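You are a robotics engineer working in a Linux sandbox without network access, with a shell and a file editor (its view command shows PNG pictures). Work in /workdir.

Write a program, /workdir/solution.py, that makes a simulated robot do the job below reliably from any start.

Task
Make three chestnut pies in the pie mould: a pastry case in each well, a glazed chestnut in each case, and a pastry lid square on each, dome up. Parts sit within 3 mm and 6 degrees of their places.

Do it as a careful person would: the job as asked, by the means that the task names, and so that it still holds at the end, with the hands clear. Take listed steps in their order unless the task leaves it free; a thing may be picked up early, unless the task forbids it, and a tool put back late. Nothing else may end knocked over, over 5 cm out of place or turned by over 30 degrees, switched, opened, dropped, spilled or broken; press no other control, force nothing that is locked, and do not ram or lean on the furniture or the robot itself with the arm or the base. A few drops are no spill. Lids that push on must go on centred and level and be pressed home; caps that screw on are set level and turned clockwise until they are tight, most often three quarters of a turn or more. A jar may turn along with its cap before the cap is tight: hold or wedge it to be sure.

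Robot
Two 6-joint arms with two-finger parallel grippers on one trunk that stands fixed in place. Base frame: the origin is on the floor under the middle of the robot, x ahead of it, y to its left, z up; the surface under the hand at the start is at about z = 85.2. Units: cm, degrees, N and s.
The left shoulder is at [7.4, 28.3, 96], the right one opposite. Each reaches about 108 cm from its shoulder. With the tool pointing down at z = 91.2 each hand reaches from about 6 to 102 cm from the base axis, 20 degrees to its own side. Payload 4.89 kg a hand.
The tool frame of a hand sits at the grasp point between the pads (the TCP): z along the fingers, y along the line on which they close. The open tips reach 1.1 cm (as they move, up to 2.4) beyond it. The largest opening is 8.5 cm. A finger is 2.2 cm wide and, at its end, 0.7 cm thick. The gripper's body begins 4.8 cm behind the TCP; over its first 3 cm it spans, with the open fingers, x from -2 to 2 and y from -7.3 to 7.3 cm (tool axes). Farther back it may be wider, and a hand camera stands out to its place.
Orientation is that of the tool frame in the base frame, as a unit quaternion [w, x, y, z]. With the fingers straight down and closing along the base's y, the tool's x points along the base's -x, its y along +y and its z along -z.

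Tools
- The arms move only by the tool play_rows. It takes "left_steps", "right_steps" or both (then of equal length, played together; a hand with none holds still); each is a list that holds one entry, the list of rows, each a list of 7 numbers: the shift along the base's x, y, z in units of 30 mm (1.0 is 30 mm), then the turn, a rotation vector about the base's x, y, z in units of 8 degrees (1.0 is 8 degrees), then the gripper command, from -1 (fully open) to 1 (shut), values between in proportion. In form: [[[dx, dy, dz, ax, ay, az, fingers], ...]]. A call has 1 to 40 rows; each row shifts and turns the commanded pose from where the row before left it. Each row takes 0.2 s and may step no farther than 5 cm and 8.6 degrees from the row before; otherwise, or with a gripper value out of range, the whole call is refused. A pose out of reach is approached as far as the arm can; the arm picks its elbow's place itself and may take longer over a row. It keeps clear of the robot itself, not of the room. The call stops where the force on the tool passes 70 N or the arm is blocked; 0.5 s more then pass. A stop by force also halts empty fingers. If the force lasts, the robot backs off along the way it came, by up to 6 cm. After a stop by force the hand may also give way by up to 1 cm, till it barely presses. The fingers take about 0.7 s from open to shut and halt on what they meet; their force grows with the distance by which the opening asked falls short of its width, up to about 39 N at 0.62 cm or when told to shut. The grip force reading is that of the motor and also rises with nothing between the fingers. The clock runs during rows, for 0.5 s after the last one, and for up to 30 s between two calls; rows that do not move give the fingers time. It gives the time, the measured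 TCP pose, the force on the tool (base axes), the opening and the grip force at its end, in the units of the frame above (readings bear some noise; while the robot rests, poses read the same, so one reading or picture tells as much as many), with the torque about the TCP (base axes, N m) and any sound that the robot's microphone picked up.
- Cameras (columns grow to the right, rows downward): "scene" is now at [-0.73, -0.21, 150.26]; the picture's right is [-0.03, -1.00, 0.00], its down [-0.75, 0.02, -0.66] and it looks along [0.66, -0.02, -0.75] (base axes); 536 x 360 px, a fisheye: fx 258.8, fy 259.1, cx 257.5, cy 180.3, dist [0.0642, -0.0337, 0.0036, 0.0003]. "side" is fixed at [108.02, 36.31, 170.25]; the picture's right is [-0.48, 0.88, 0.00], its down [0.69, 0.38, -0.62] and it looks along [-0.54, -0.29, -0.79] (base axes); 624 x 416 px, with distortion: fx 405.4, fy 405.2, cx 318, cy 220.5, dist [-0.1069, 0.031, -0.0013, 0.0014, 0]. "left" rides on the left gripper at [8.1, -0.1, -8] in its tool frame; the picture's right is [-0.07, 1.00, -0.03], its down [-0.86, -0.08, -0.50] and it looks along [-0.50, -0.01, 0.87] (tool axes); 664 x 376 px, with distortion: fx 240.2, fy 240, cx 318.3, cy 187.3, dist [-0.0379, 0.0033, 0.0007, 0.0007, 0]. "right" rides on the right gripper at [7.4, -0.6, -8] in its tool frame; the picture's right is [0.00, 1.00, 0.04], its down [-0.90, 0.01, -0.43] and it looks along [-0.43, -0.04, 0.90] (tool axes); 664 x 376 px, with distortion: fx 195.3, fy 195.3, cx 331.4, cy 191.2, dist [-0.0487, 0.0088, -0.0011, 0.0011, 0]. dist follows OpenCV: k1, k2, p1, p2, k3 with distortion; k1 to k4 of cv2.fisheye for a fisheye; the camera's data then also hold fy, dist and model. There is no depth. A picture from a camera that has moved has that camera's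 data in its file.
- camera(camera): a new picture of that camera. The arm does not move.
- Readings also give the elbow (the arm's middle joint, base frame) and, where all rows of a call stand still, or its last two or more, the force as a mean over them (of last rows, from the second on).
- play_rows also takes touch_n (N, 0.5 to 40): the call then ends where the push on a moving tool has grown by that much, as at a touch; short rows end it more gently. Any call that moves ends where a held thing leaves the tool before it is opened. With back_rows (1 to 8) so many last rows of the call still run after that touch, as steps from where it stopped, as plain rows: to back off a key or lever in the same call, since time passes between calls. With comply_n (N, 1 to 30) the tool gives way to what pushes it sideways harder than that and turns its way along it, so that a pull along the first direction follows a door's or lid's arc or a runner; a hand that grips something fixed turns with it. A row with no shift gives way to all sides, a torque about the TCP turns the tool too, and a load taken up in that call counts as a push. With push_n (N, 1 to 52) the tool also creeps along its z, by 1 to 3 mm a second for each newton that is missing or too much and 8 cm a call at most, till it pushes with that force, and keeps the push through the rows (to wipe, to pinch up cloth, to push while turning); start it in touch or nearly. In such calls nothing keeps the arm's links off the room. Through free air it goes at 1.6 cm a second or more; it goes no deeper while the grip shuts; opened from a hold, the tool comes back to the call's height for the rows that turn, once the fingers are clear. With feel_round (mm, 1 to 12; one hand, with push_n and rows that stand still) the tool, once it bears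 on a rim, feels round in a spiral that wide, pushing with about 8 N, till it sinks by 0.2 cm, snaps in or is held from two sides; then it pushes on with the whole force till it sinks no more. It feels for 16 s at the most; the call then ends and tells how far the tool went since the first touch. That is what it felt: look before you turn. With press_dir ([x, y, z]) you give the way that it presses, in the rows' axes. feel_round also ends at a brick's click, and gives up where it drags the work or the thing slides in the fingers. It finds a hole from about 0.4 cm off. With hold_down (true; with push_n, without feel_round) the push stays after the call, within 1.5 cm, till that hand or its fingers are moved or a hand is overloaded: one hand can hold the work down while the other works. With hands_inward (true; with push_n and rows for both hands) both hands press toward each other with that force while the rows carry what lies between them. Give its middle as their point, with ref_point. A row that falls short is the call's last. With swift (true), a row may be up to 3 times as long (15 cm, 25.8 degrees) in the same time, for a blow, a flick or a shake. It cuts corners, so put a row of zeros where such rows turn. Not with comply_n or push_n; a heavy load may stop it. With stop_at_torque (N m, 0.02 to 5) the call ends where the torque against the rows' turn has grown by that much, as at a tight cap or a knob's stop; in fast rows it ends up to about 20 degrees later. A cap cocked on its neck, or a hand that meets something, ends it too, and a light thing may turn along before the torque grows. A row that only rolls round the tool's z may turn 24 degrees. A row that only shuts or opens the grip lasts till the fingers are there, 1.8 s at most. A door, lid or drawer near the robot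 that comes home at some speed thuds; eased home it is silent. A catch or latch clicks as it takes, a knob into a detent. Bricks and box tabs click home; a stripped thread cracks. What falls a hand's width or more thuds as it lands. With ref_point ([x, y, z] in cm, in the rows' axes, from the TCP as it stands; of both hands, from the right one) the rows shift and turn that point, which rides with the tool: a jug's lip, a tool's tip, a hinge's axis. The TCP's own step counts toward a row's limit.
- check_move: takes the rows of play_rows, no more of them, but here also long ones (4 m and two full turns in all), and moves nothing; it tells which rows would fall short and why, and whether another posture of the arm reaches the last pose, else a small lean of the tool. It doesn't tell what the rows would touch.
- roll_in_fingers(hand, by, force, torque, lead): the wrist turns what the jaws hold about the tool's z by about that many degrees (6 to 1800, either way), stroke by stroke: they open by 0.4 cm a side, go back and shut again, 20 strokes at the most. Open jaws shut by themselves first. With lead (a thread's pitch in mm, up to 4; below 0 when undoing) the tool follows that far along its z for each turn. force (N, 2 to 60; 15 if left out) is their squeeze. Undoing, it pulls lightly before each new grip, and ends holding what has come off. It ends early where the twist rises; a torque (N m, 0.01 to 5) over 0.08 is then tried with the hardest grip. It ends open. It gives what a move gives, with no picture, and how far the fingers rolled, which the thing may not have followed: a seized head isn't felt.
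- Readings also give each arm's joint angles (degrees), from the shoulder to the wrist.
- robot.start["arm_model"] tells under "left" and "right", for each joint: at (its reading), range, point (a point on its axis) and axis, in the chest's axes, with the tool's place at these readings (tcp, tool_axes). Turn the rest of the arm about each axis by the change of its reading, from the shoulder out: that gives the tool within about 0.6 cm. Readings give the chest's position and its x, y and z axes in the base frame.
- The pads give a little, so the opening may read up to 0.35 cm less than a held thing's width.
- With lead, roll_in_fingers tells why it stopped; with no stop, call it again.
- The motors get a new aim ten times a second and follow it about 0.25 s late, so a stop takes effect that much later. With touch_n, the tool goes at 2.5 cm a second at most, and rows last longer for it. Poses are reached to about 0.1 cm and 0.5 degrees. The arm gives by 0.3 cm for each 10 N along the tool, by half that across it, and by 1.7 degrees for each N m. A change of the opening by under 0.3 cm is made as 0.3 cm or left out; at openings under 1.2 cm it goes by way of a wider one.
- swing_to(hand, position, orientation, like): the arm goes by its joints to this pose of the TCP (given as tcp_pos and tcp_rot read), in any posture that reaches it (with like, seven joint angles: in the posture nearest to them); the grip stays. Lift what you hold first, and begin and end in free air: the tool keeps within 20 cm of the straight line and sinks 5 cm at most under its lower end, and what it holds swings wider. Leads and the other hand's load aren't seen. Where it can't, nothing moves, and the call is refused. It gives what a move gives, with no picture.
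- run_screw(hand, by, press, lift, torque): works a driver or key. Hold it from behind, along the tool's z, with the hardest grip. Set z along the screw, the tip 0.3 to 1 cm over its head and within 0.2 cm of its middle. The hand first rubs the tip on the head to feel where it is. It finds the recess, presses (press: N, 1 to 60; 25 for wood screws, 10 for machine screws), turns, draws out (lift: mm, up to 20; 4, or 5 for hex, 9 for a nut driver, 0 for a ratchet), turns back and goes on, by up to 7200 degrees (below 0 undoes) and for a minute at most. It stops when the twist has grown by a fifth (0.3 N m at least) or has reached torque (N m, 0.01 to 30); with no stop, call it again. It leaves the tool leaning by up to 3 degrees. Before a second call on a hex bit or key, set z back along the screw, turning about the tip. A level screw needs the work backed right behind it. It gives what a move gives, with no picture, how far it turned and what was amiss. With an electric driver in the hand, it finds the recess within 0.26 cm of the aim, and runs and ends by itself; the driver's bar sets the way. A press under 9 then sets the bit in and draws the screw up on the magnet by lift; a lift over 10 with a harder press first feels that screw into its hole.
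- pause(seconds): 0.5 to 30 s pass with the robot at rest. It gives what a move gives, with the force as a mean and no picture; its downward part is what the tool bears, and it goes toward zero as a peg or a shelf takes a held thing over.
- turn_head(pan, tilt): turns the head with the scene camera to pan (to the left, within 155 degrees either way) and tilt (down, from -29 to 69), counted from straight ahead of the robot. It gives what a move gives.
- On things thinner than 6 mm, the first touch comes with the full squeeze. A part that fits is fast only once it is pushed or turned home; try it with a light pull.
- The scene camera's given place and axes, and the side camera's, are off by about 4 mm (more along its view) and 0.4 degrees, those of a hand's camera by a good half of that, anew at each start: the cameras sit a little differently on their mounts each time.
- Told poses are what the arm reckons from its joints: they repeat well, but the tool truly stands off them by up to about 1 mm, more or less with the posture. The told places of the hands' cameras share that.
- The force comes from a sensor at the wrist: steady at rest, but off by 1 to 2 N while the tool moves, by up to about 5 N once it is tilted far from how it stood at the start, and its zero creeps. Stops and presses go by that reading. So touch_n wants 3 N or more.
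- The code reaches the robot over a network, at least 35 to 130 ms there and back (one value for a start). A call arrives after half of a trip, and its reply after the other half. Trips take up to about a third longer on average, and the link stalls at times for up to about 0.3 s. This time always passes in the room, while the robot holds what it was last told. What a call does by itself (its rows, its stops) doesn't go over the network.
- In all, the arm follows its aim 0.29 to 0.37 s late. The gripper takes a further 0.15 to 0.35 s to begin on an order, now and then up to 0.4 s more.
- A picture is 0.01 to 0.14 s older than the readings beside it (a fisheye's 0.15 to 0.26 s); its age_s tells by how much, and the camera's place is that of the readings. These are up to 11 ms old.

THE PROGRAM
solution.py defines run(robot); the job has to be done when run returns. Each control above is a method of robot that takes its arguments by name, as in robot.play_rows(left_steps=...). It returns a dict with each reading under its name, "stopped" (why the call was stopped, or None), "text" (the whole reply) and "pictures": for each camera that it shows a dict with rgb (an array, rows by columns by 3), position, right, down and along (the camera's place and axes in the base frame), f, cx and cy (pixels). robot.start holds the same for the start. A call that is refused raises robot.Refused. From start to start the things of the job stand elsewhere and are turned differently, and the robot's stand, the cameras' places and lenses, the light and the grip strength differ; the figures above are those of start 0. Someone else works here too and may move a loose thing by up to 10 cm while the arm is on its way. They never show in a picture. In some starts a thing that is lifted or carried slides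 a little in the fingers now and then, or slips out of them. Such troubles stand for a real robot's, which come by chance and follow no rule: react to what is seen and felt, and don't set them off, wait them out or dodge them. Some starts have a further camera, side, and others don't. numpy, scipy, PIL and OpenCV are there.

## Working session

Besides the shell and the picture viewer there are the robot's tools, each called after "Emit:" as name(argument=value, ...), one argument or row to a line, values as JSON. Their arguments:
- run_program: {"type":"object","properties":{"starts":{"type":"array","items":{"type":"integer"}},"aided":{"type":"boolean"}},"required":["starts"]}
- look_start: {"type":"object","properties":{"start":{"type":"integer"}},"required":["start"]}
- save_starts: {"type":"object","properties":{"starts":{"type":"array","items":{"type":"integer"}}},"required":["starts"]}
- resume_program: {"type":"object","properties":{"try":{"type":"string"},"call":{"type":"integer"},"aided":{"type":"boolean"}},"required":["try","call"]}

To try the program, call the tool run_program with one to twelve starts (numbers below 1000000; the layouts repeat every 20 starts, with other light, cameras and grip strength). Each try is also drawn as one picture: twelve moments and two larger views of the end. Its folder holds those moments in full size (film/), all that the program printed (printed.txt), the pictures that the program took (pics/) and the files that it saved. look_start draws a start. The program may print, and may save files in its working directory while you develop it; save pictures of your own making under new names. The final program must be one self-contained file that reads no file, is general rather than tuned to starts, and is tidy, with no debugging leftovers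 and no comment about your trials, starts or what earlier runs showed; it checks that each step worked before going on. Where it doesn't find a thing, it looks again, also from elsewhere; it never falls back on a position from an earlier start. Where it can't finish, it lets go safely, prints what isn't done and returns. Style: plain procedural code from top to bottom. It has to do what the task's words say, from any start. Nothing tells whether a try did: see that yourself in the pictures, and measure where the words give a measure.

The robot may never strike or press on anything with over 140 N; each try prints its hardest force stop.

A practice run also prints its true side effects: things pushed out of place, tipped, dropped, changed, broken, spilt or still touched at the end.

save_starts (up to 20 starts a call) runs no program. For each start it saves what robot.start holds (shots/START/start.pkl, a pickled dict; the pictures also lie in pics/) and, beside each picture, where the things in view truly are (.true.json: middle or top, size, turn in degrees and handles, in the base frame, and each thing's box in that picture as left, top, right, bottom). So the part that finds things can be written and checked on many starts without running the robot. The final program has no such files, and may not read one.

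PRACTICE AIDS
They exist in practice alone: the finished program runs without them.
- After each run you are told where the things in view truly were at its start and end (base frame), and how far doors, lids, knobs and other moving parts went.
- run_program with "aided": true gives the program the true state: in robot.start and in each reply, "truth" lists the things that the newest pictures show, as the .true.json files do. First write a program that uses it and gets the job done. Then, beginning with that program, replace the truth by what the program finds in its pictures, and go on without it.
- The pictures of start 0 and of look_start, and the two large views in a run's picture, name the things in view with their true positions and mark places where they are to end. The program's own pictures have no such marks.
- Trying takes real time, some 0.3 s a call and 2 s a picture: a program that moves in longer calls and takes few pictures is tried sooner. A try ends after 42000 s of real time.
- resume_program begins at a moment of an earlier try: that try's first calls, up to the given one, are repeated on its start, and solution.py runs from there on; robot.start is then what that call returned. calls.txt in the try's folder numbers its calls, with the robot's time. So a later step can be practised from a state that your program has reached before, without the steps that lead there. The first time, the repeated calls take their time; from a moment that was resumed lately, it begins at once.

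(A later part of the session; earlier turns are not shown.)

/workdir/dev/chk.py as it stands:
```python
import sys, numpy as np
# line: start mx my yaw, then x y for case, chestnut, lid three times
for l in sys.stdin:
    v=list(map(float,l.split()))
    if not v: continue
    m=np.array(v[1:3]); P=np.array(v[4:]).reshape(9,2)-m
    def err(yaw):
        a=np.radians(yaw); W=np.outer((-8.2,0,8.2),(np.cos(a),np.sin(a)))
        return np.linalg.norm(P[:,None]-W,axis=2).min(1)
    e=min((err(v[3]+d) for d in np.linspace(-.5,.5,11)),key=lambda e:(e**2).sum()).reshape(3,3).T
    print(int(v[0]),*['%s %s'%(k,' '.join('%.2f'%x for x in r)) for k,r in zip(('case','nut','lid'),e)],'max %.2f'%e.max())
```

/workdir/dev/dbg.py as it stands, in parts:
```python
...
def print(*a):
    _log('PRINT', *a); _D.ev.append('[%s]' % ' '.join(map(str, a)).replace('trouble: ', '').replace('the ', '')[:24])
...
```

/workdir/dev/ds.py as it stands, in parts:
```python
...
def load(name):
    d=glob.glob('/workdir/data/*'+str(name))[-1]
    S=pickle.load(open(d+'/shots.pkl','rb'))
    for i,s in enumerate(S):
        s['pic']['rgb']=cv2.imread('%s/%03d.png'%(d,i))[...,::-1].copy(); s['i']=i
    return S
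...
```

View /workdir/runs/072_start1000/film.png

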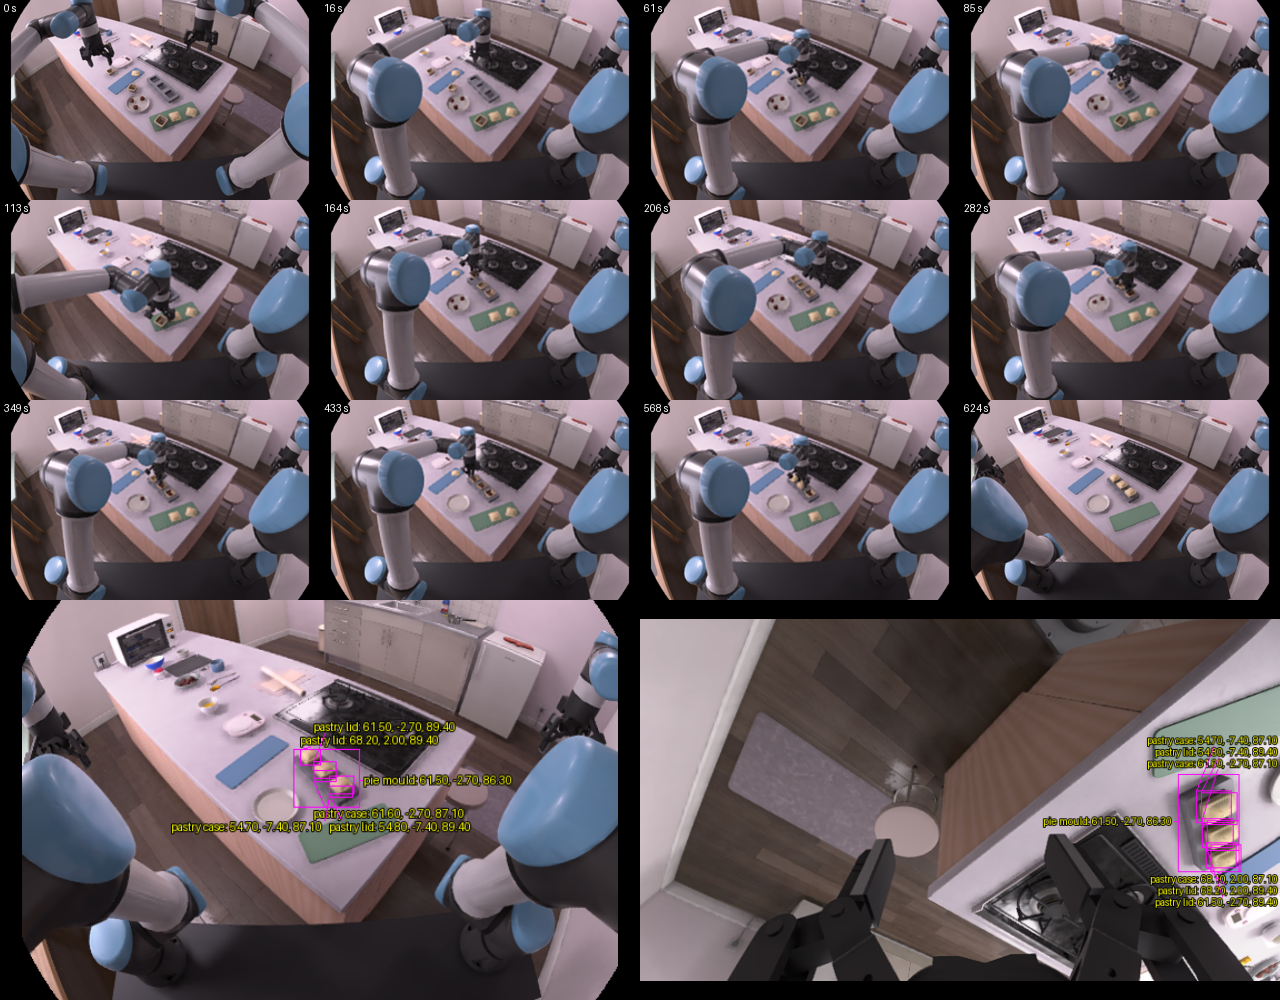

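Emit:
run_program(
  starts=[1010,1011,1012,1013,1014,1015,1016,1017,1018,1019],
)

```text
start 1010: the program ran to its end; ended at 622 s after 354 calls; force stops 0; side effects: none; picture: runs/073_start1010/film.png
truly, at the start (base frame, cm): pie mould middle [62.3, -10.8, 86.4], turned 63.0 degrees; pastry case middle [82.2, 24.0, 86.8], turned -62.0 degrees; glazed chestnut middle [48.8, -7.0, 86.9], turned -53.0 degrees; pastry lid middle [44.2, -25.6, 86.8], turned -19.0 degrees; pastry case middle [58.8, 9.3, 86.8], turned -37.0 degrees; glazed chestnut middle [45.4, -2.9, 86.9], turned 108.0 degrees; pastry lid middle [37.4, -21.3, 86.8], turned -30.0 degrees; pastry case middle [33.6, -13.3, 87.4], turned -112.0 degrees; glazed chestnut middle [42.5, -5.4, 86.9], turned -96.0 degrees; pastry lid middle [80.8, 4.8, 86.8], turned -115.0 degrees; green board middle [39.5, -20.6, 85.6], turned 42.0 degrees; shallow chestnut dish middle [46.5, -5.8, 86.2], turned 46.0 degrees; blue board middle [73.8, 12.7, 85.6], turned 46.0 degrees
truly, at the end (base frame, cm): pie mould middle [62.3, -10.8, 86.4], turned 63.0 degrees; pastry case middle [66.0, -3.6, 87.2], turned -117.0 degrees; glazed chestnut middle [58.5, -18.2, 87.2], turned -117.0 degrees; pastry lid middle [58.6, -18.3, 89.5], turned -27.0 degrees; pastry case middle [62.3, -10.9, 87.2], turned -27.0 degrees; glazed chestnut middle [65.9, -3.6, 87.2], turned 59.0 degrees; pastry lid middle [62.3, -10.9, 89.5], turned -27.0 degrees; pastry case middle [58.5, -18.2, 87.2], turned -117.0 degrees; glazed chestnut middle [62.3, -10.8, 87.2], turned -116.0 degrees; pastry lid middle [66.0, -3.6, 89.5], turned -117.0 degrees
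truly, parts that move: scale power button slides from 0 (shut) to 2 (open) mm: -0 at the start, -0 to -0 on the way, -0 at the end; scale tare button slides from 0 (shut) to 2 (open) mm: -0 at the start, -0 to -0 on the way, -0 at the end
trouble: a case slipped out of the fingers

start 1011: the program ran to its end; ended at 472 s after 295 calls; force stops 0; side effects: none; picture: runs/073_start1011/film.png
truly, at the start (base frame, cm): pie mould middle [60.7, 4.6, 85.2], turned -96.0 degrees; pastry case middle [61.9, -18.4, 86.1], turned 99.0 degrees; glazed chestnut middle [42.3, 4.3, 85.6], turned 124.0 degrees; pastry lid middle [43.0, -17.9, 85.6], turned -104.0 degrees; pastry case middle [42.5, 16.3, 85.5], turned -180.0 degrees; glazed chestnut middle [37.3, 5.9, 85.6], turned -42.0 degrees; pastry lid middle [53.8, -18.6, 85.6], turned 112.0 degrees; pastry case middle [62.6, 26.4, 86.1], turned -25.0 degrees; glazed chestnut middle [37.4, -0.5, 85.6], turned 165.0 degrees; pastry lid middle [46.1, 31.1, 85.6], turned 112.0 degrees; blue board middle [53.2, 29.1, 84.4], turned 82.0 degrees; green board middle [51.8, -16.4, 84.4], turned 90.0 degrees; kitchen scale middle [59.7, 47.6, 85.2], turned 120.0 degrees; shallow chestnut dish middle [39.7, 3.5, 84.9], turned 72.0 degrees; scale power button middle [65.8, 45.3, 85.8], slid to -0.0 (shut 0.0, open 0.2); scale tare button middle [60.3, 53.3, 85.8], slid to -0.0 (shut 0.0, open 0.2)
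truly, at the end (base frame, cm): pie mould middle [60.7, 4.6, 85.2], turned -96.0 degrees; pastry case middle [59.8, -3.6, 85.9], turned 174.0 degrees; glazed chestnut middle [61.5, 12.8, 85.9], turned 81.0 degrees; pastry lid middle [59.9, -3.6, 88.3], turned -96.0 degrees; pastry case middle [60.7, 4.6, 85.9], turned 174.0 degrees; glazed chestnut middle [59.9, -3.5, 85.9], turned -96.0 degrees; pastry lid middle [60.6, 4.6, 88.3], turned 175.0 degrees; pastry case middle [61.6, 12.8, 85.9], turned -6.0 degrees; glazed chestnut middle [60.7, 4.6, 85.9], turned -98.0 degrees; pastry lid middle [61.5, 12.8, 88.3], turned 84.0 degrees; scale tare button middle [60.3, 53.3, 85.8], slid to -0.0 (shut 0.0, open 0.2); kitchen scale middle [59.7, 47.6, 85.2], turned 120.0 degrees; egg wash bowl middle [63.3, 72.6, 86.4], turned 79.0 degrees; scale power button middle [65.8, 45.3, 85.8], slid to -0.0 (shut 0.0, open 0.2); blue board middle [53.2, 29.1, 84.4], turned 82.0 degrees
truly, parts that move: scale power button slides from 0 (shut) to 2 (open) mm: -0 at the start, -0 to -0 on the way, -0 at the end; scale tare button slides from 0 (shut) to 2 (open) mm: -0 at the start, -0 to -0 on the way, -0 at the end

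start 1012: the program ran to its end; ended at 492 s after 307 calls; force stops 0; side effects: none; picture: runs/073_start1012/film.png
truly, at the start (base frame, cm): pie mould middle [54.9, 26.5, 85.3], turned 85.0 degrees; pastry case middle [41.6, 38.2, 85.7], turned -126.0 degrees; glazed chestnut middle [43.4, 22.1, 85.8], turned 28.0 degrees; pastry lid middle [37.0, 1.6, 85.7], turned 113.0 degrees; pastry case middle [47.8, 49.5, 86.3], turned -22.0 degrees; glazed chestnut middle [38.2, 23.2, 85.8], turned -131.0 degrees; pastry lid middle [55.7, 46.3, 85.7], turned -130.0 degrees; pastry case middle [44.9, 6.0, 86.3], turned 142.0 degrees; glazed chestnut middle [39.8, 18.6, 85.8], turned 97.0 degrees; pastry lid middle [54.0, 4.1, 85.7], turned -168.0 degrees; green board middle [46.7, 4.7, 84.5], turned 95.0 degrees; blue board middle [48.1, 48.4, 84.5], turned 85.0 degrees; shallow chestnut dish middle [40.8, 21.3, 85.1], turned 79.0 degrees; scale power button middle [67.2, 64.0, 86.0], slid to -0.0 (shut 0.0, open 0.2)
truly, at the end (base frame, cm): pie mould middle [54.9, 26.5, 85.3], turned 85.0 degrees; pastry case middle [55.7, 34.7, 86.1], turned 175.0 degrees; glazed chestnut middle [54.1, 18.3, 86.1], turned 84.0 degrees; pastry lid middle [54.9, 26.5, 88.4], turned 175.0 degrees; pastry case middle [54.9, 26.5, 86.1], turned -95.0 degrees; glazed chestnut middle [55.7, 34.6, 86.1], turned -104.0 degrees; pastry lid middle [55.8, 34.7, 88.4], turned 175.0 degrees; pastry case middle [54.1, 18.3, 86.1], turned 175.0 degrees; glazed chestnut middle [54.8, 26.5, 86.1], turned 88.0 degrees; pastry lid middle [54.1, 18.4, 88.4], turned 174.0 degrees; blue board middle [48.1, 48.4, 84.5], turned 85.0 degrees; kitchen scale middle [68.2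, 70.5, 85.4], turned 41.0 degrees
truly, parts that move: scale power button slides from 0 (shut) to 2 (open) mm: -0 at the start, -0 to -0 on the way, -0 at the end; scale tare button slides from 0 (shut) to 2 (open) mm: -0 at the start, -0 to -0 on the way, -0 at the end
trouble: a case slipped out of the fingers

start 1013: the program ran to its end; ended at 523 s after 303 calls; force stops 0; side effects: none; picture: runs/073_start1013/film.png
truly, at the start (base frame, cm): pie mould middle [65.4, -7.5, 86.6], turned -142.0 degrees; pastry case middle [36.0, -12.7, 87.6], turned 42.0 degrees; glazed chestnut middle [59.0, 5.2, 87.1], turned -149.0 degrees; pastry lid middle [82.8, 7.6, 87.0], turned 46.0 degrees; pastry case middle [82.4, 25.6, 87.0], turned 111.0 degrees; glazed chestnut middle [59.4, 11.7, 87.1], turned 140.0 degrees; pastry lid middle [42.9, -17.3, 87.0], turned 134.0 degrees; pastry case middle [74.7, 10.3, 87.6], turned 130.0 degrees; glazed chestnut middle [56.0, 8.1, 87.1], turned -126.0 degrees; pastry lid middle [48.9, -23.7, 87.0], turned 170.0 degrees; shallow chestnut dish middle [58.7, 7.7, 86.3], turned 46.0 degrees; green board middle [41.8, -19.2, 85.8], turned 45.0 degrees; blue board middle [75.5, 12.7, 85.8], turned 48.0 degrees; small pan support middle [88.7, -24.9, 88.2], turned 29.0 degrees
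truly, at the end (base frame, cm): pie mould middle [65.4, -7.5, 86.6], turned -142.0 degrees; pastry case middle [59.0, -12.6, 87.4], turned 38.0 degrees; glazed chestnut middle [71.8, -2.7, 87.4], turned -146.0 degrees; pastry lid middle [71.8, -2.5, 89.7], turned 38.0 degrees; pastry case middle [71.8, -2.5, 87.4], turned 38.0 degrees; glazed chestnut middle [65.4, -7.6, 87.4], turned 50.0 degrees; pastry lid middle [65.4, -7.7, 89.7], turned 128.0 degrees; pastry case middle [65.4, -7.6, 87.4], turned 128.0 degrees; glazed chestnut middle [59.0, -12.7, 87.4], turned -142.0 degrees; pastry lid middle [59.1, -12.7, 89.7], turned 128.0 degrees
truly, parts that move: scale power button slides from 0 (shut) to 2 (open) mm: -0 at the start, -0 to -0 on the way, -0 at the end; scale tare button slides from 0 (shut) to 2 (open) mm: -0 at the start, -0 to -0 on the way, -0 at the end

start 1014: the program ran to its end; ended at 532 s after 301 calls; force stops 0; side effects: none; picture: runs/073_start1014/film.png
truly, at the start (base frame, cm): pie mould middle [71.7, 0.6, 85.2], turned 93.0 degrees; pastry case middle [74.3, -20.0, 86.1], turned -41.0 degrees; glazed chestnut middle [60.0, 4.7, 85.6], turned -105.0 degrees; pastry lid middle [58.7, -25.6, 85.6], turned -105.0 degrees; pastry case middle [56.2, 22.9, 86.1], turned -35.0 degrees; glazed chestnut middle [56.4, 6.7, 85.6], turned -40.0 degrees; pastry lid middle [66.4, -24.8, 85.6], turned 16.0 degrees; pastry case middle [63.0, 28.8, 86.1], turned 159.0 degrees; glazed chestnut middle [57.6, 1.4, 85.6], turned 8.0 degrees; pastry lid middle [46.5, 23.6, 85.6], turned -87.0 degrees; blue board middle [56.3, 27.0, 84.4], turned 99.0 degrees; kitchen scale middle [68.7, 45.2, 85.2], turned 104.0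 degrees; scale power button middle [74.0, 41.3, 85.8], slid to -0.0 (shut 0.0, open 0.2); scale tare button middle [71.0, 50.5, 85.8], slid to -0.0 (shut 0.0, open 0.2); green board middle [67.3, -22.7, 84.4], turned 100.0 degrees; shallow chestnut dish middle [57.1, 4.5, 84.9], turned 110.0 degrees
truly, at the end (base frame, cm): pie mould middle [71.7, 0.6, 85.2], turned 93.0 degrees; pastry case middle [72.2, -7.6, 85.9], turned -87.0 degrees; glazed chestnut middle [71.7, 0.5, 85.9], turned -87.0 degrees; pastry lid middle [71.3, 8.8, 88.3], turned -86.0 degrees; pastry case middle [71.3, 8.7, 85.9], turned 3.0 degrees; glazed chestnut middle [71.1, 8.7, 85.9], turned -84.0 degrees; pastry lid middle [72.2, -7.6, 88.3], turned 3.0 degrees; pastry case middle [71.7, 0.6, 85.9], turned -177.0 degrees; glazed chestnut middle [72.1, -7.7, 85.9], turned -86.0 degrees; pastry lid middle [71.6, 0.6, 88.3], turned -177.0 degrees; kitchen scale middle [68.7, 45.2, 85.2], turned 104.0 degrees
truly, parts that move: scale power button slides from 0 (shut) to 2 (open) mm: -0 at the start, -0 to -0 on the way, -0 at the end; scale tare button slides from 0 (shut) to 2 (open) mm: -0 at the start, -0 to -0 on the way, -0 at the end

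start 1015: the program ran to its end; ended at 613 s after 363 calls; force stops 0; side effects: none; picture: runs/073_start1015/film.png
truly, at the start (base frame, cm): pie mould middle [65.6, -13.9, 86.9], turned 46.0 degrees; pastry case middle [55.4, 15.7, 87.2], turned -119.0 degrees; glazed chestnut middle [50.4, -1.6, 87.3], turned 97.0 degrees; pastry lid middle [79.5, 0.1, 87.3], turned 137.0 degrees; pastry case middle [79.1, 26.5, 87.2], turned -121.0 degrees; glazed chestnut middle [47.7, 3.1, 87.3], turned 155.0 degrees; pastry lid middle [46.7, -25.3, 87.3], turned -81.0 degrees; pastry case middle [38.7, -21.6, 87.8], turned 33.0 degrees; glazed chestnut middle [46.1, -2.7, 87.3], turned 104.0 degrees; pastry lid middle [52.7, -31.5, 87.3], turned -112.0 degrees; shallow chestnut dish middle [48.5, 1.1, 86.6], turned 67.0 degrees; green board middle [46.3, -26.8, 86.1], turned 47.0 degrees; blue board middle [74.4, 6.0, 86.1], turned 57.0 degrees
truly, at the end (base frame, cm): pie mould middle [65.6, -13.9, 86.9], turned 46.0 degrees; pastry case middle [65.7, -13.9, 87.6], turned -134.0 degrees; glazed chestnut middle [71.3, -8.0, 87.6], turned 46.0 degrees; pastry lid middle [65.6, -13.9, 90.0], turned 136.0 degrees; pastry case middle [71.4, -8.1, 87.6], turned -134.0 degrees; glazed chestnut middle [60.0, -19.7, 87.6], turned -132.0 degrees; pastry lid middle [71.4, -8.1, 90.0], turned -44.0 degrees; pastry case middle [60.0, -19.8, 87.6], turned 46.0 degrees; glazed chestnut middle [65.5, -13.9, 87.6], turned 50.0 degrees; pastry lid middle [59.9, -19.8, 90.0], turned -134.0 degrees; green board middle [46.3, -26.8, 86.1], turned 47.0 degrees
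truly, parts that move: scale tare button slides from 0 (shut) to 2 (open) mm: -0 at the start, -0 to -0 on the way, -0 at the end; scale power button slides from 0 (shut) to 2 (open) mm: -0 at the start, -0 to -0 on the way, -0 at the end

start 1016: the program ran to its end; ended at 491 s after 311 calls; force stops 0; side effects: none; picture: runs/073_start1016/film.png
truly, at the start (base frame, cm): pie mould middle [66.9, -1.1, 87.0], turned -123.0 degrees; pastry case middle [74.6, 41.3, 87.3], turned 164.0 degrees; glazed chestnut middle [53.5, 9.3, 87.4], turned -128.0 degrees; pastry lid middle [40.0, -3.4, 87.4], turned -140.0 degrees; pastry case middle [65.5, 34.3, 87.9], turned -116.0 degrees; glazed chestnut middle [46.4, 15.2, 87.4], turned -35.0 degrees; pastry lid middle [44.3, -12.0, 87.4], turned 114.0 degrees; pastry case middle [51.6, -20.4, 87.9], turned 54.0 degrees; glazed chestnut middle [48.7, 8.9, 87.4], turned 150.0 degrees; pastry lid middle [70.5, 22.5, 87.4], turned 24.0 degrees; green board middle [45.2, -11.5, 86.2], turned 41.0 degrees; shallow chestnut dish middle [49.3, 11.5, 86.7], turned 78.0 degrees; blue board middle [68.0, 29.8, 86.2], turned 32.0 degrees
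truly, at the end (base frame, cm): pie mould middle [66.9, -1.1, 87.0], turned -123.0 degrees; pastry case middle [71.3, 5.8, 87.7], turned 147.0 degrees; glazed chestnut middle [62.6, -8.1, 87.7], turned -125.0 degrees; pastry lid middle [67.0, -1.2, 90.1], turned -123.0 degrees; pastry case middle [67.0, -1.1, 87.7], turned -123.0 degrees; glazed chestnut middle [71.3, 5.9, 87.7], turned -11.0 degrees; pastry lid middle [62.5, -8.1, 90.1], turned 148.0 degrees; pastry case middle [62.5, -8.0, 87.7], turned 57.0 degrees; glazed chestnut middle [66.9, -1.0, 87.7], turned 57.0 degrees; pastry lid middle [71.3, 5.8, 90.1], turned -33.0 degrees
truly, parts that move: scale tare button slides from 0 (shut) to 2 (open) mm: -0 at the start, -0 to -0 on the way, -0 at the end; scale power button slides from 0 (shut) to 2 (open) mm: -0 at the start, -0 to -0 on the way, -0 at the end

start 1017: the program ran to its end; ended at 540 s after 325 calls; force stops 0; side effects: none; picture: runs/073_start1017/film.png
truly, at the start (base frame, cm): pie mould middle [69.1, -10.9, 85.5], turned -132.0 degrees; pastry case middle [79.3, 23.1, 85.8], turned -53.0 degrees; glazed chestnut middle [52.8, -7.0, 85.9], turned 95.0 degrees; pastry lid middle [43.5, -14.9, 85.9], turned 129.0 degrees; pastry case middle [68.8, 6.2, 85.8], turned -49.0 degrees; glazed chestnut middle [51.3, 0.3, 85.9], turned 114.0 degrees; pastry lid middle [50.1, -22.2, 85.9], turned 43.0 degrees; pastry case middle [85.0, 1.1, 86.4], turned -11.0 degrees; glazed chestnut middle [48.4, -6.5, 85.9], turned -49.0 degrees; pastry lid middle [57.9, -26.9, 85.9], turned -47.0 degrees; green board middle [51.4, -22.8, 84.7], turned 51.0 degrees; shallow chestnut dish middle [51.7, -3.6, 85.2],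 turned 38.0 degrees; large pan support middle [93.0, -41.8, 87.1], turned 36.0 degrees
truly, at the end (base frame, cm): pie mould middle [69.1, -10.9, 85.5], turned -132.0 degrees; pastry case middle [69.2, -10.9, 86.2], turned -132.0 degrees; glazed chestnut middle [69.1, -10.8, 86.2], turned 46.0 degrees; pastry lid middle [69.2, -10.9, 88.6], turned 138.0 degrees; pastry case middle [63.7, -16.9, 86.2], turned -42.0 degrees; glazed chestnut middle [63.7, -16.9, 86.2], turned 47.0 degrees; pastry lid middle [74.7, -4.8, 88.6], turned 48.0 degrees; pastry case middle [74.7, -4.8, 86.2], turned -43.0 degrees; glazed chestnut middle [74.8, -4.8, 86.2], turned -132.0 degrees; pastry lid middle [63.7, -16.9, 88.6], turned -42.0 degrees
truly, parts that move: scale power button slides from 0 (shut) to 2 (open) mm: -0 at the start, -0 to -0 on the way, -0 at the end; scale tare button slides from 0 (shut) to 2 (open) mm: -0 at the start, -0 to -0 on the way, -0 at the end

start 1018: the program ran to its end; ended at 545 s after 319 calls; force stops 0; side effects: none; picture: runs/073_start1018/film.png
truly, at the start (base frame, cm): pie mould middle [59.6, 30.1, 85.2], turned -101.0 degrees; pastry case middle [54.8, 53.7, 86.1], turned -26.0 degrees; glazed chestnut middle [43.9, 18.8, 85.6], turned 149.0 degrees; pastry lid middle [42.3, 4.0, 85.6], turned 25.0 degrees; pastry case middle [46.1, 40.7, 85.5], turned -2.0 degrees; glazed chestnut middle [43.1, 25.6, 85.6], turned -136.0 degrees; pastry lid middle [35.1, 59.1, 85.6], turned -132.0 degrees; pastry case middle [50.4, 3.9, 86.1], turned 102.0 degrees; glazed chestnut middle [39.9, 20.3, 85.6], turned -121.0 degrees; pastry lid middle [60.8, 2.4, 85.6], turned 166.0 degrees; green board middle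 [50.4, 3.9, 84.4], turned 79.0 degrees; blue board middle [44.1, 55.5, 84.4], turned 86.0 degrees; shallow chestnut dish middle [41.8, 22.1, 84.9], turned 69.0 degrees; kitchen scale middle [58.1, 72.3, 85.2], turned 140.0 degrees
truly, at the end (base frame, cm): pie mould middle [59.6, 30.1, 85.2], turned -101.0 degrees; pastry case middle [61.3, 38.1, 85.9], turned -101.0 degrees; glazed chestnut middle [58.0, 22.2, 85.9], turned 76.0 degrees; pastry lid middle [59.6, 30.1, 88.3], turned 79.0 degrees; pastry case middle [59.5, 30.1, 85.9], turned -12.0 degrees; glazed chestnut middle [59.5, 30.0, 85.9], turned -103.0 degrees; pastry lid middle [58.0, 22.1, 88.3], turned 169.0 degrees; pastry case middle [58.0, 22.1, 85.9], turned 78.0 degrees; glazed chestnut middle [61.2, 38.2, 85.9], turned -99.0 degrees; pastry lid middle [61.3, 38.1, 88.3], turned 169.0 degrees; blue board middle [44.1, 55.5, 84.4], turned 86.0 degrees; kitchen scale middle [58.1, 72.3, 85.2], turned 140.0 degrees
truly, parts that move: scale tare button slides from 0 (shut) to 2 (open) mm: -0 at the start, -0 to -0 on the way, -0 at the end; scale power button slides from 0 (shut) to 2 (open) mm: -0 at the start, -0 to -0 on the way, -0 at the end

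start 1019: the program ran to its end; ended at 544 s after 317 calls; force stops 0; side effects: none; picture: runs/073_start1019/film.png
truly, at the start (base frame, cm): pie mould middle [83.9, -8.9, 86.1], turned 76.0 degrees; pastry case middle [74.7, -36.3, 87.0], turned -159.0 degrees; glazed chestnut middle [74.2, -11.1, 86.5], turned -116.0 degrees; pastry lid middle [71.1, 12.3, 86.5], turned -87.0 degrees; pastry case middle [67.7, 4.3, 86.4], turned -169.0 degrees; glazed chestnut middle [68.1, -8.2, 86.5], turned -170.0 degrees; pastry lid middle [80.7, 12.1, 86.5], turned 12.0 degrees; pastry case middle [66.6, -35.8, 87.0], turned 23.0 degrees; glazed chestnut middle [67.1, -13.0, 86.5], turned -176.0 degrees; pastry lid middle [86.5, -36.6, 86.5], turned 139.0 degrees; blue board middle [69.7, 14.4, 85.3], turned 88.0 degrees; green board middle [76.0, -34.5, 85.3], turned 92.0 degrees; shallow chestnut dish middle [69.5, -10.7, 85.8], turned 75.0 degrees; scale power button middle [84.8, 26.0, 86.7], slid to -0.0 (shut 0.0, open 0.2); kitchen scale middle [83.3, 32.4, 86.1], turned 63.0 degrees; scale tare button middle [88.5, 34.9, 86.7], slid to -0.0 (shut 0.0, open 0.2)
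truly, at the end (base frame, cm): pie mould middle [83.9, -8.9, 86.1], turned 76.0 degrees; pastry case middle [84.0, -8.9, 86.8], turned 167.0 degrees; glazed chestnut middle [84.0, -8.9, 86.8], turned -116.0 degrees; pastry lid middle [84.1, -8.9, 89.2], turned -104.0 degrees; pastry case middle [82.1, -16.8, 86.8], turned 167.0 degrees; glazed chestnut middle [82.1, -16.7, 86.8], turned 62.0 degrees; pastry lid middle [86.0, -0.9, 89.2], turned -13.0 degrees; pastry case middle [85.9, -0.8, 86.8], turned -13.0 degrees; glazed chestnut middle [85.9, -0.8, 86.8], turned 76.0 degrees; pastry lid middle [82.0, -16.8, 89.2], turned 166.0 degrees
truly, parts that move: scale power button slides from 0 (shut) to 2 (open) mm: -0 at the start, -0 to -0 on the way, -0 at the end; scale tare button slides from 0 (shut) to 2 (open) mm: -0 at the start, -0 to -0 on the way, -0 at the end
```

```bash
cd /workdir && python dev/chk.py <<E
1010 62.3 -10.8 63 66.0 -3.6 58.5 -18.2 58.6 -18.3 62.3 -10.9 65.9 -3.6 62.3 -10.9 58.5 -18.2 62.3 -10.8 66.0 -3.6
1011 60.7 4.6 -96 59.8 -3.6 61.5 12.8 59.9 -3.6 60.7 4.6 59.9 -3.5 60.6 4.6 61.6 12.8 60.7 4.6 61.5 12.8
1012 54.9 26.5 85 55.7 34.7 54.1 18.3 54.9 26.5 54.9 26.5 55.7 34.6 55.8 34.7 54.1 18.3 54.8 26.5 54.1 18.4
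1013 65.4 -7.5 -142 59.0 -12.6 71.8 -2.7 71.8 -2.5 71.8 -2.5 65.4 -7.6 65.4 -7.7 65.4 -7.6 59.0 -12.7 59.1 -12.7
1014 71.7 0.6 93 72.2 -7.6 71.7 0.5 71.3 8.8 71.3 8.7 71.1 8.7 72.2 -7.6 71.7 0.6 72.1 -7.7 71.6 0.6
1015 65.6 -13.9 46 65.7 -13.9 71.3 -8.0 65.6 -13.9 71.4 -8.1 60.0 -19.7 71.4 -8.1 60.0 -19.8 65.5 -13.9 59.9 -19.8
1016 66.9 -1.1 -123 71.3 5.8 62.6 -8.1 67.0 -1.2 67.0 -1.1 71.3 5.9 62.5 -8.1 62.5 -8.0 66.9 -1.0 71.3 5.8
1017 69.1 -10.9 -132 69.2 -10.9 69.1 -10.8 69.2 -10.9 63.7 -16.9 63.7 -16.9 74.7 -4.8 74.7 -4.8 74.8 -4.8 63.7 -16.9
1018 59.6 30.1 -101 61.3 38.1 58.0 22.2 59.6 30.1 59.5 30.1 59.5 30.0 58.0 22.1 58.0 22.1 61.2 38.2 61.3 38.1
1019 83.9 -8.9 76 84.0 -8.9 84.0 -8.9 84.1 -8.9 82.1 -16.8 82.1 -16.7 86.0 -0.9 85.9 -0.8 85.9 -0.8 82.0 -16.8
E
for d in runs/072_* runs/073_*; do echo "$d: $(cat $d/printed.txt | tr '\n' '|')"; cmp $d/solution.py solution.py; done
grep -n -i -E "open\(|truth|debug|pickle|imwrite|start [0-9]" solution.py; python -m pyflakes solution.py 2>&1 | head; ls runs/073_start1010/pics | tail -4; grep -il thud runs/07[23]_*/calls.txt
```

```text
1010 case 0.11 0.10 0.13 nut 0.13 0.16 0.00 lid 0.19 0.10 0.11 max 0.19
1011 case 0.08 0.00 0.08 nut 0.05 0.06 0.00 lid 0.05 0.10 0.05 max 0.10
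1012 case 0.04 0.00 0.04 nut 0.04 0.06 0.10 lid 0.00 0.12 0.06 max 0.12
1013 case 0.04 0.09 0.10 nut 0.28 0.10 0.12 lid 0.09 0.20 0.18 max 0.28
1014 case 0.03 0.11 0.00 nut 0.10 0.15 0.13 lid 0.07 0.03 0.10 max 0.15
1015 case 0.10 0.10 0.13 nut 0.04 0.14 0.10 lid 0.00 0.10 0.04 max 0.14
1016 case 0.02 0.10 0.02 nut 0.14 0.08 0.10 lid 0.14 0.08 0.02 max 0.14
1017 case 0.10 0.14 0.08 nut 0.10 0.14 0.18 lid 0.10 0.08 0.14 max 0.18
1018 case 0.07 0.10 0.05 nut 0.14 0.14 0.07 lid 0.00 0.05 0.07 max 0.14
1019 case 0.10 0.15 0.15 nut 0.10 0.21 0.15 lid 0.20 0.17 0.08 max 0.21
runs/072_start1000: trouble: a lid slipped out of the fingers|
runs/072_start1001: 
runs/072_start1002: 
runs/072_start1003: 
runs/072_start1004: 
runs/072_start1005: 
runs/072_start1006: 
runs/072_start1007: 
runs/072_start1008: 
runs/072_start1009: 
runs/073_start1010: trouble: a case slipped out of the fingers|
runs/073_start1011: 
runs/073_start1012: trouble: a case slipped out of the fingers|
runs/073_start1013: 
runs/073_start1014: 
runs/073_start1015: 
runs/073_start1016: 
runs/073_start1017: 
runs/073_start1018: 
runs/073_start1019: 
python3.13: No module named pyflakes
393_left.json
393_left.png
395_left.json
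395_left.png
```

View /workdir/runs/073_start1010/film.png

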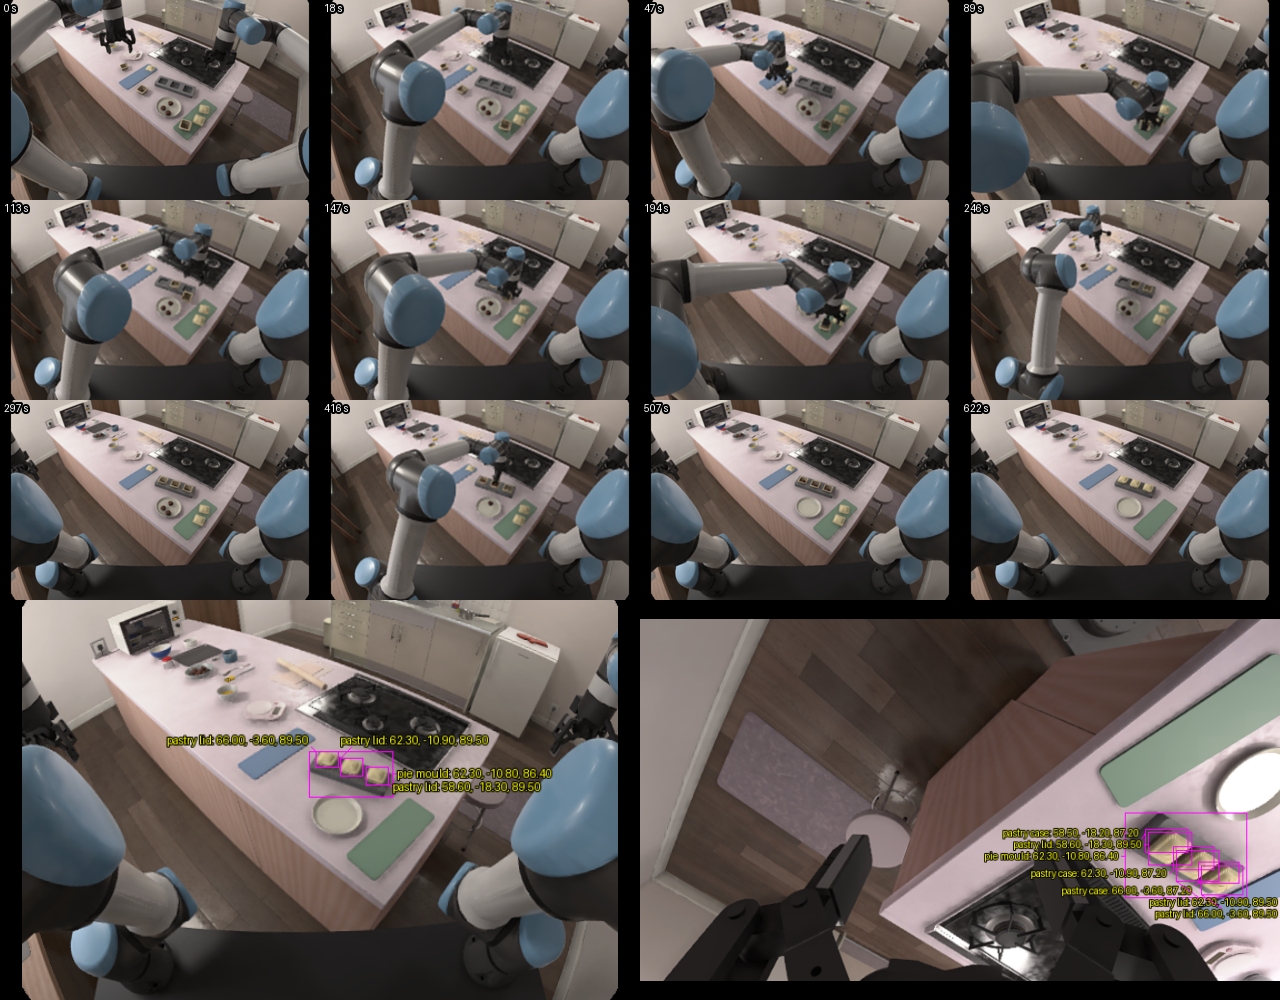

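```bash
cd /workdir && python - <<'E'
import glob, cv2, numpy as np
tiles=[]
for d in sorted(glob.glob('runs/07[23]_*')):
    p=sorted(f for f in glob.glob(d+'/pics/*.png') if 'scene' not in f and 'side' not in f)[-2]
    im=cv2.imread(p)[30:300,130:530].copy()
    cv2.putText(im,d[-4:],(5,20),0,.7,(0,255,255),2)
    tiles.append(im)
cv2.imwrite('dev/final_sheet.png',np.vstack([np.hstack(tiles[i:i+4]) for i in range(0,20,4)]))
E
f=$(ls shots/*/pics/*scene*.true.json | head -1); python -c "
import json,sys
d=json.load(open('$f'))
for t in (d if isinstance(d,list) else d.get('things',d)):
    print(t)
" | head -12
```

```text
{'name': 'pie mould', 'centre': [61.5, -2.7, 86.3], 'size': [25.0, 8.6, 2.2], 'yaw': 35.0, 'tilt': 0, 'foot_top_z': [85.2, 87.4], 'box': [231, 140, 294, 196]}
{'name': 'pastry case', 'centre': [79.7, 35.4, 86.7], 'size': [5.6, 5.6, 2.9], 'yaw': -47.0, 'tilt': 0, 'foot_top_z': [85.2, 88.1], 'box': [155, 127, 172, 142]}
{'name': 'glazed chestnut', 'centre': [52.4, 9.7, 86.8], 'size': [3.0, 2.9, 2.1], 'yaw': 168.0, 'tilt': 0, 'foot_top_z': [85.7, 87.8], 'box': [218, 182, 227, 191]}
{'name': 'pastry lid', 'centre': [77.1, 16.1, 86.7], 'size': [5.6, 5.6, 1.8], 'yaw': 85.0, 'tilt': 0, 'foot_top_z': [85.8, 87.6], 'box': [202, 132, 219, 144]}
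{'name': 'pastry case', 'centre': [61.2, 16.4, 86.7], 'size': [5.6, 5.6, 2.9], 'yaw': 159.0, 'tilt': 0, 'foot_top_z': [85.2, 88.1], 'box': [194, 157, 215, 176]}
{'name': 'glazed chestnut', 'centre': [51.1, 16.3, 86.8], 'size': [3.0, 2.9, 2.1], 'yaw': 10.0, 'tilt': 0, 'foot_top_z': [85.7, 87.8], 'box': [198, 186, 207, 195]}
{'name': 'pastry lid', 'centre': [39.0, -8.6, 86.7], 'size': [5.6, 5.6, 1.8], 'yaw': 106.0, 'tilt': 0, 'foot_top_z': [85.8, 87.6], 'box': [272, 212, 296, 233]}
{'name': 'pastry case', 'centre': [35.5, -0.9, 87.3], 'size': [5.6, 5.6, 2.9], 'yaw': 52.0, 'tilt': 0, 'foot_top_z': [85.8, 88.7], 'box': [244, 218, 271, 243]}
{'name': 'glazed chestnut', 'centre': [46.2, 13.3, 86.8], 'size': [3.0, 2.9, 2.1], 'yaw': -117.0, 'tilt': 0, 'foot_top_z': [85.7, 87.8], 'box': [205, 198, 214, 208]}
{'name': 'pastry lid', 'centre': [41.4, -18.1, 86.7], 'size': [5.6, 5.6, 1.8], 'yaw': 159.0, 'tilt': 0, 'foot_top_z': [85.8, 87.6], 'box': [304, 204, 325, 225]}
{'name': 'shallow chestnut dish', 'centre': [49.4, 12.3, 86.0], 'size': [14.0, 13.6, 1.7], 'yaw': 28.0, 'tilt': 0, 'foot_top_z': [85.2, 86.9], 'box': [192, 178, 237, 213]}
{'name': 'blue board', 'centre': [71.0, 22.1, 85.5], 'size': [10.0, 28.0, 0.6], 'yaw': 50.0, 'tilt': 0, 'foot_top_z': [85.2, 85.8], 'box': [158, 127, 228, 178]}
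```

View /workdir/dev/final_sheet.png

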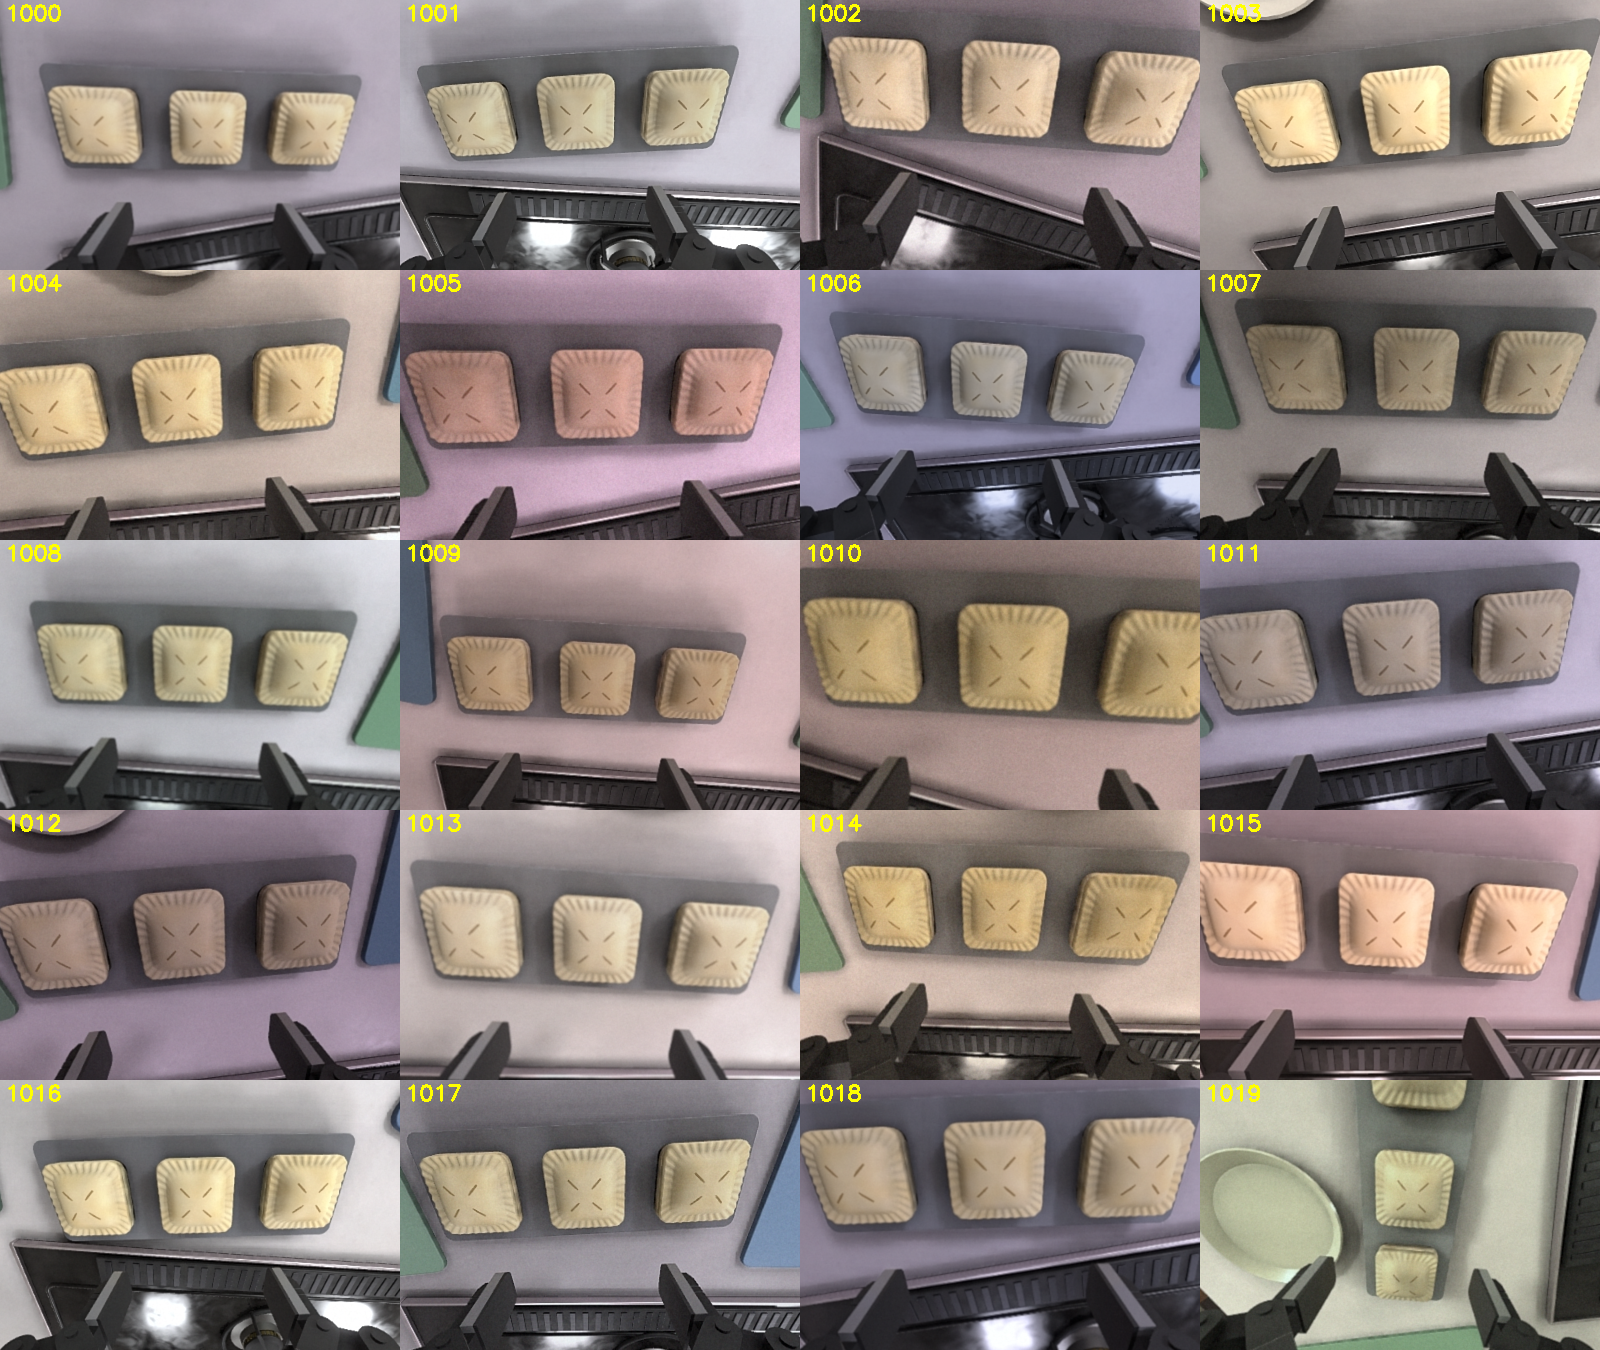

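View /workdir/start0/pics/000_side.png

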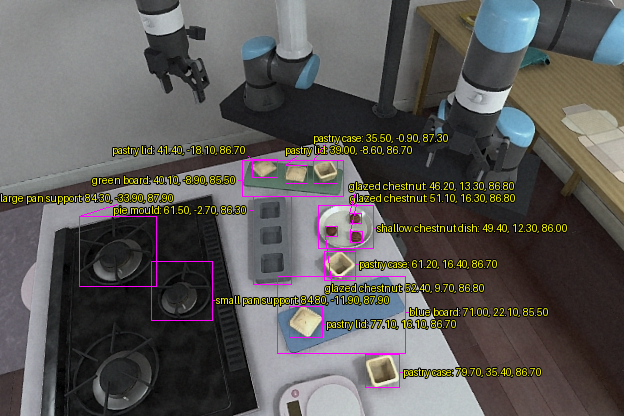

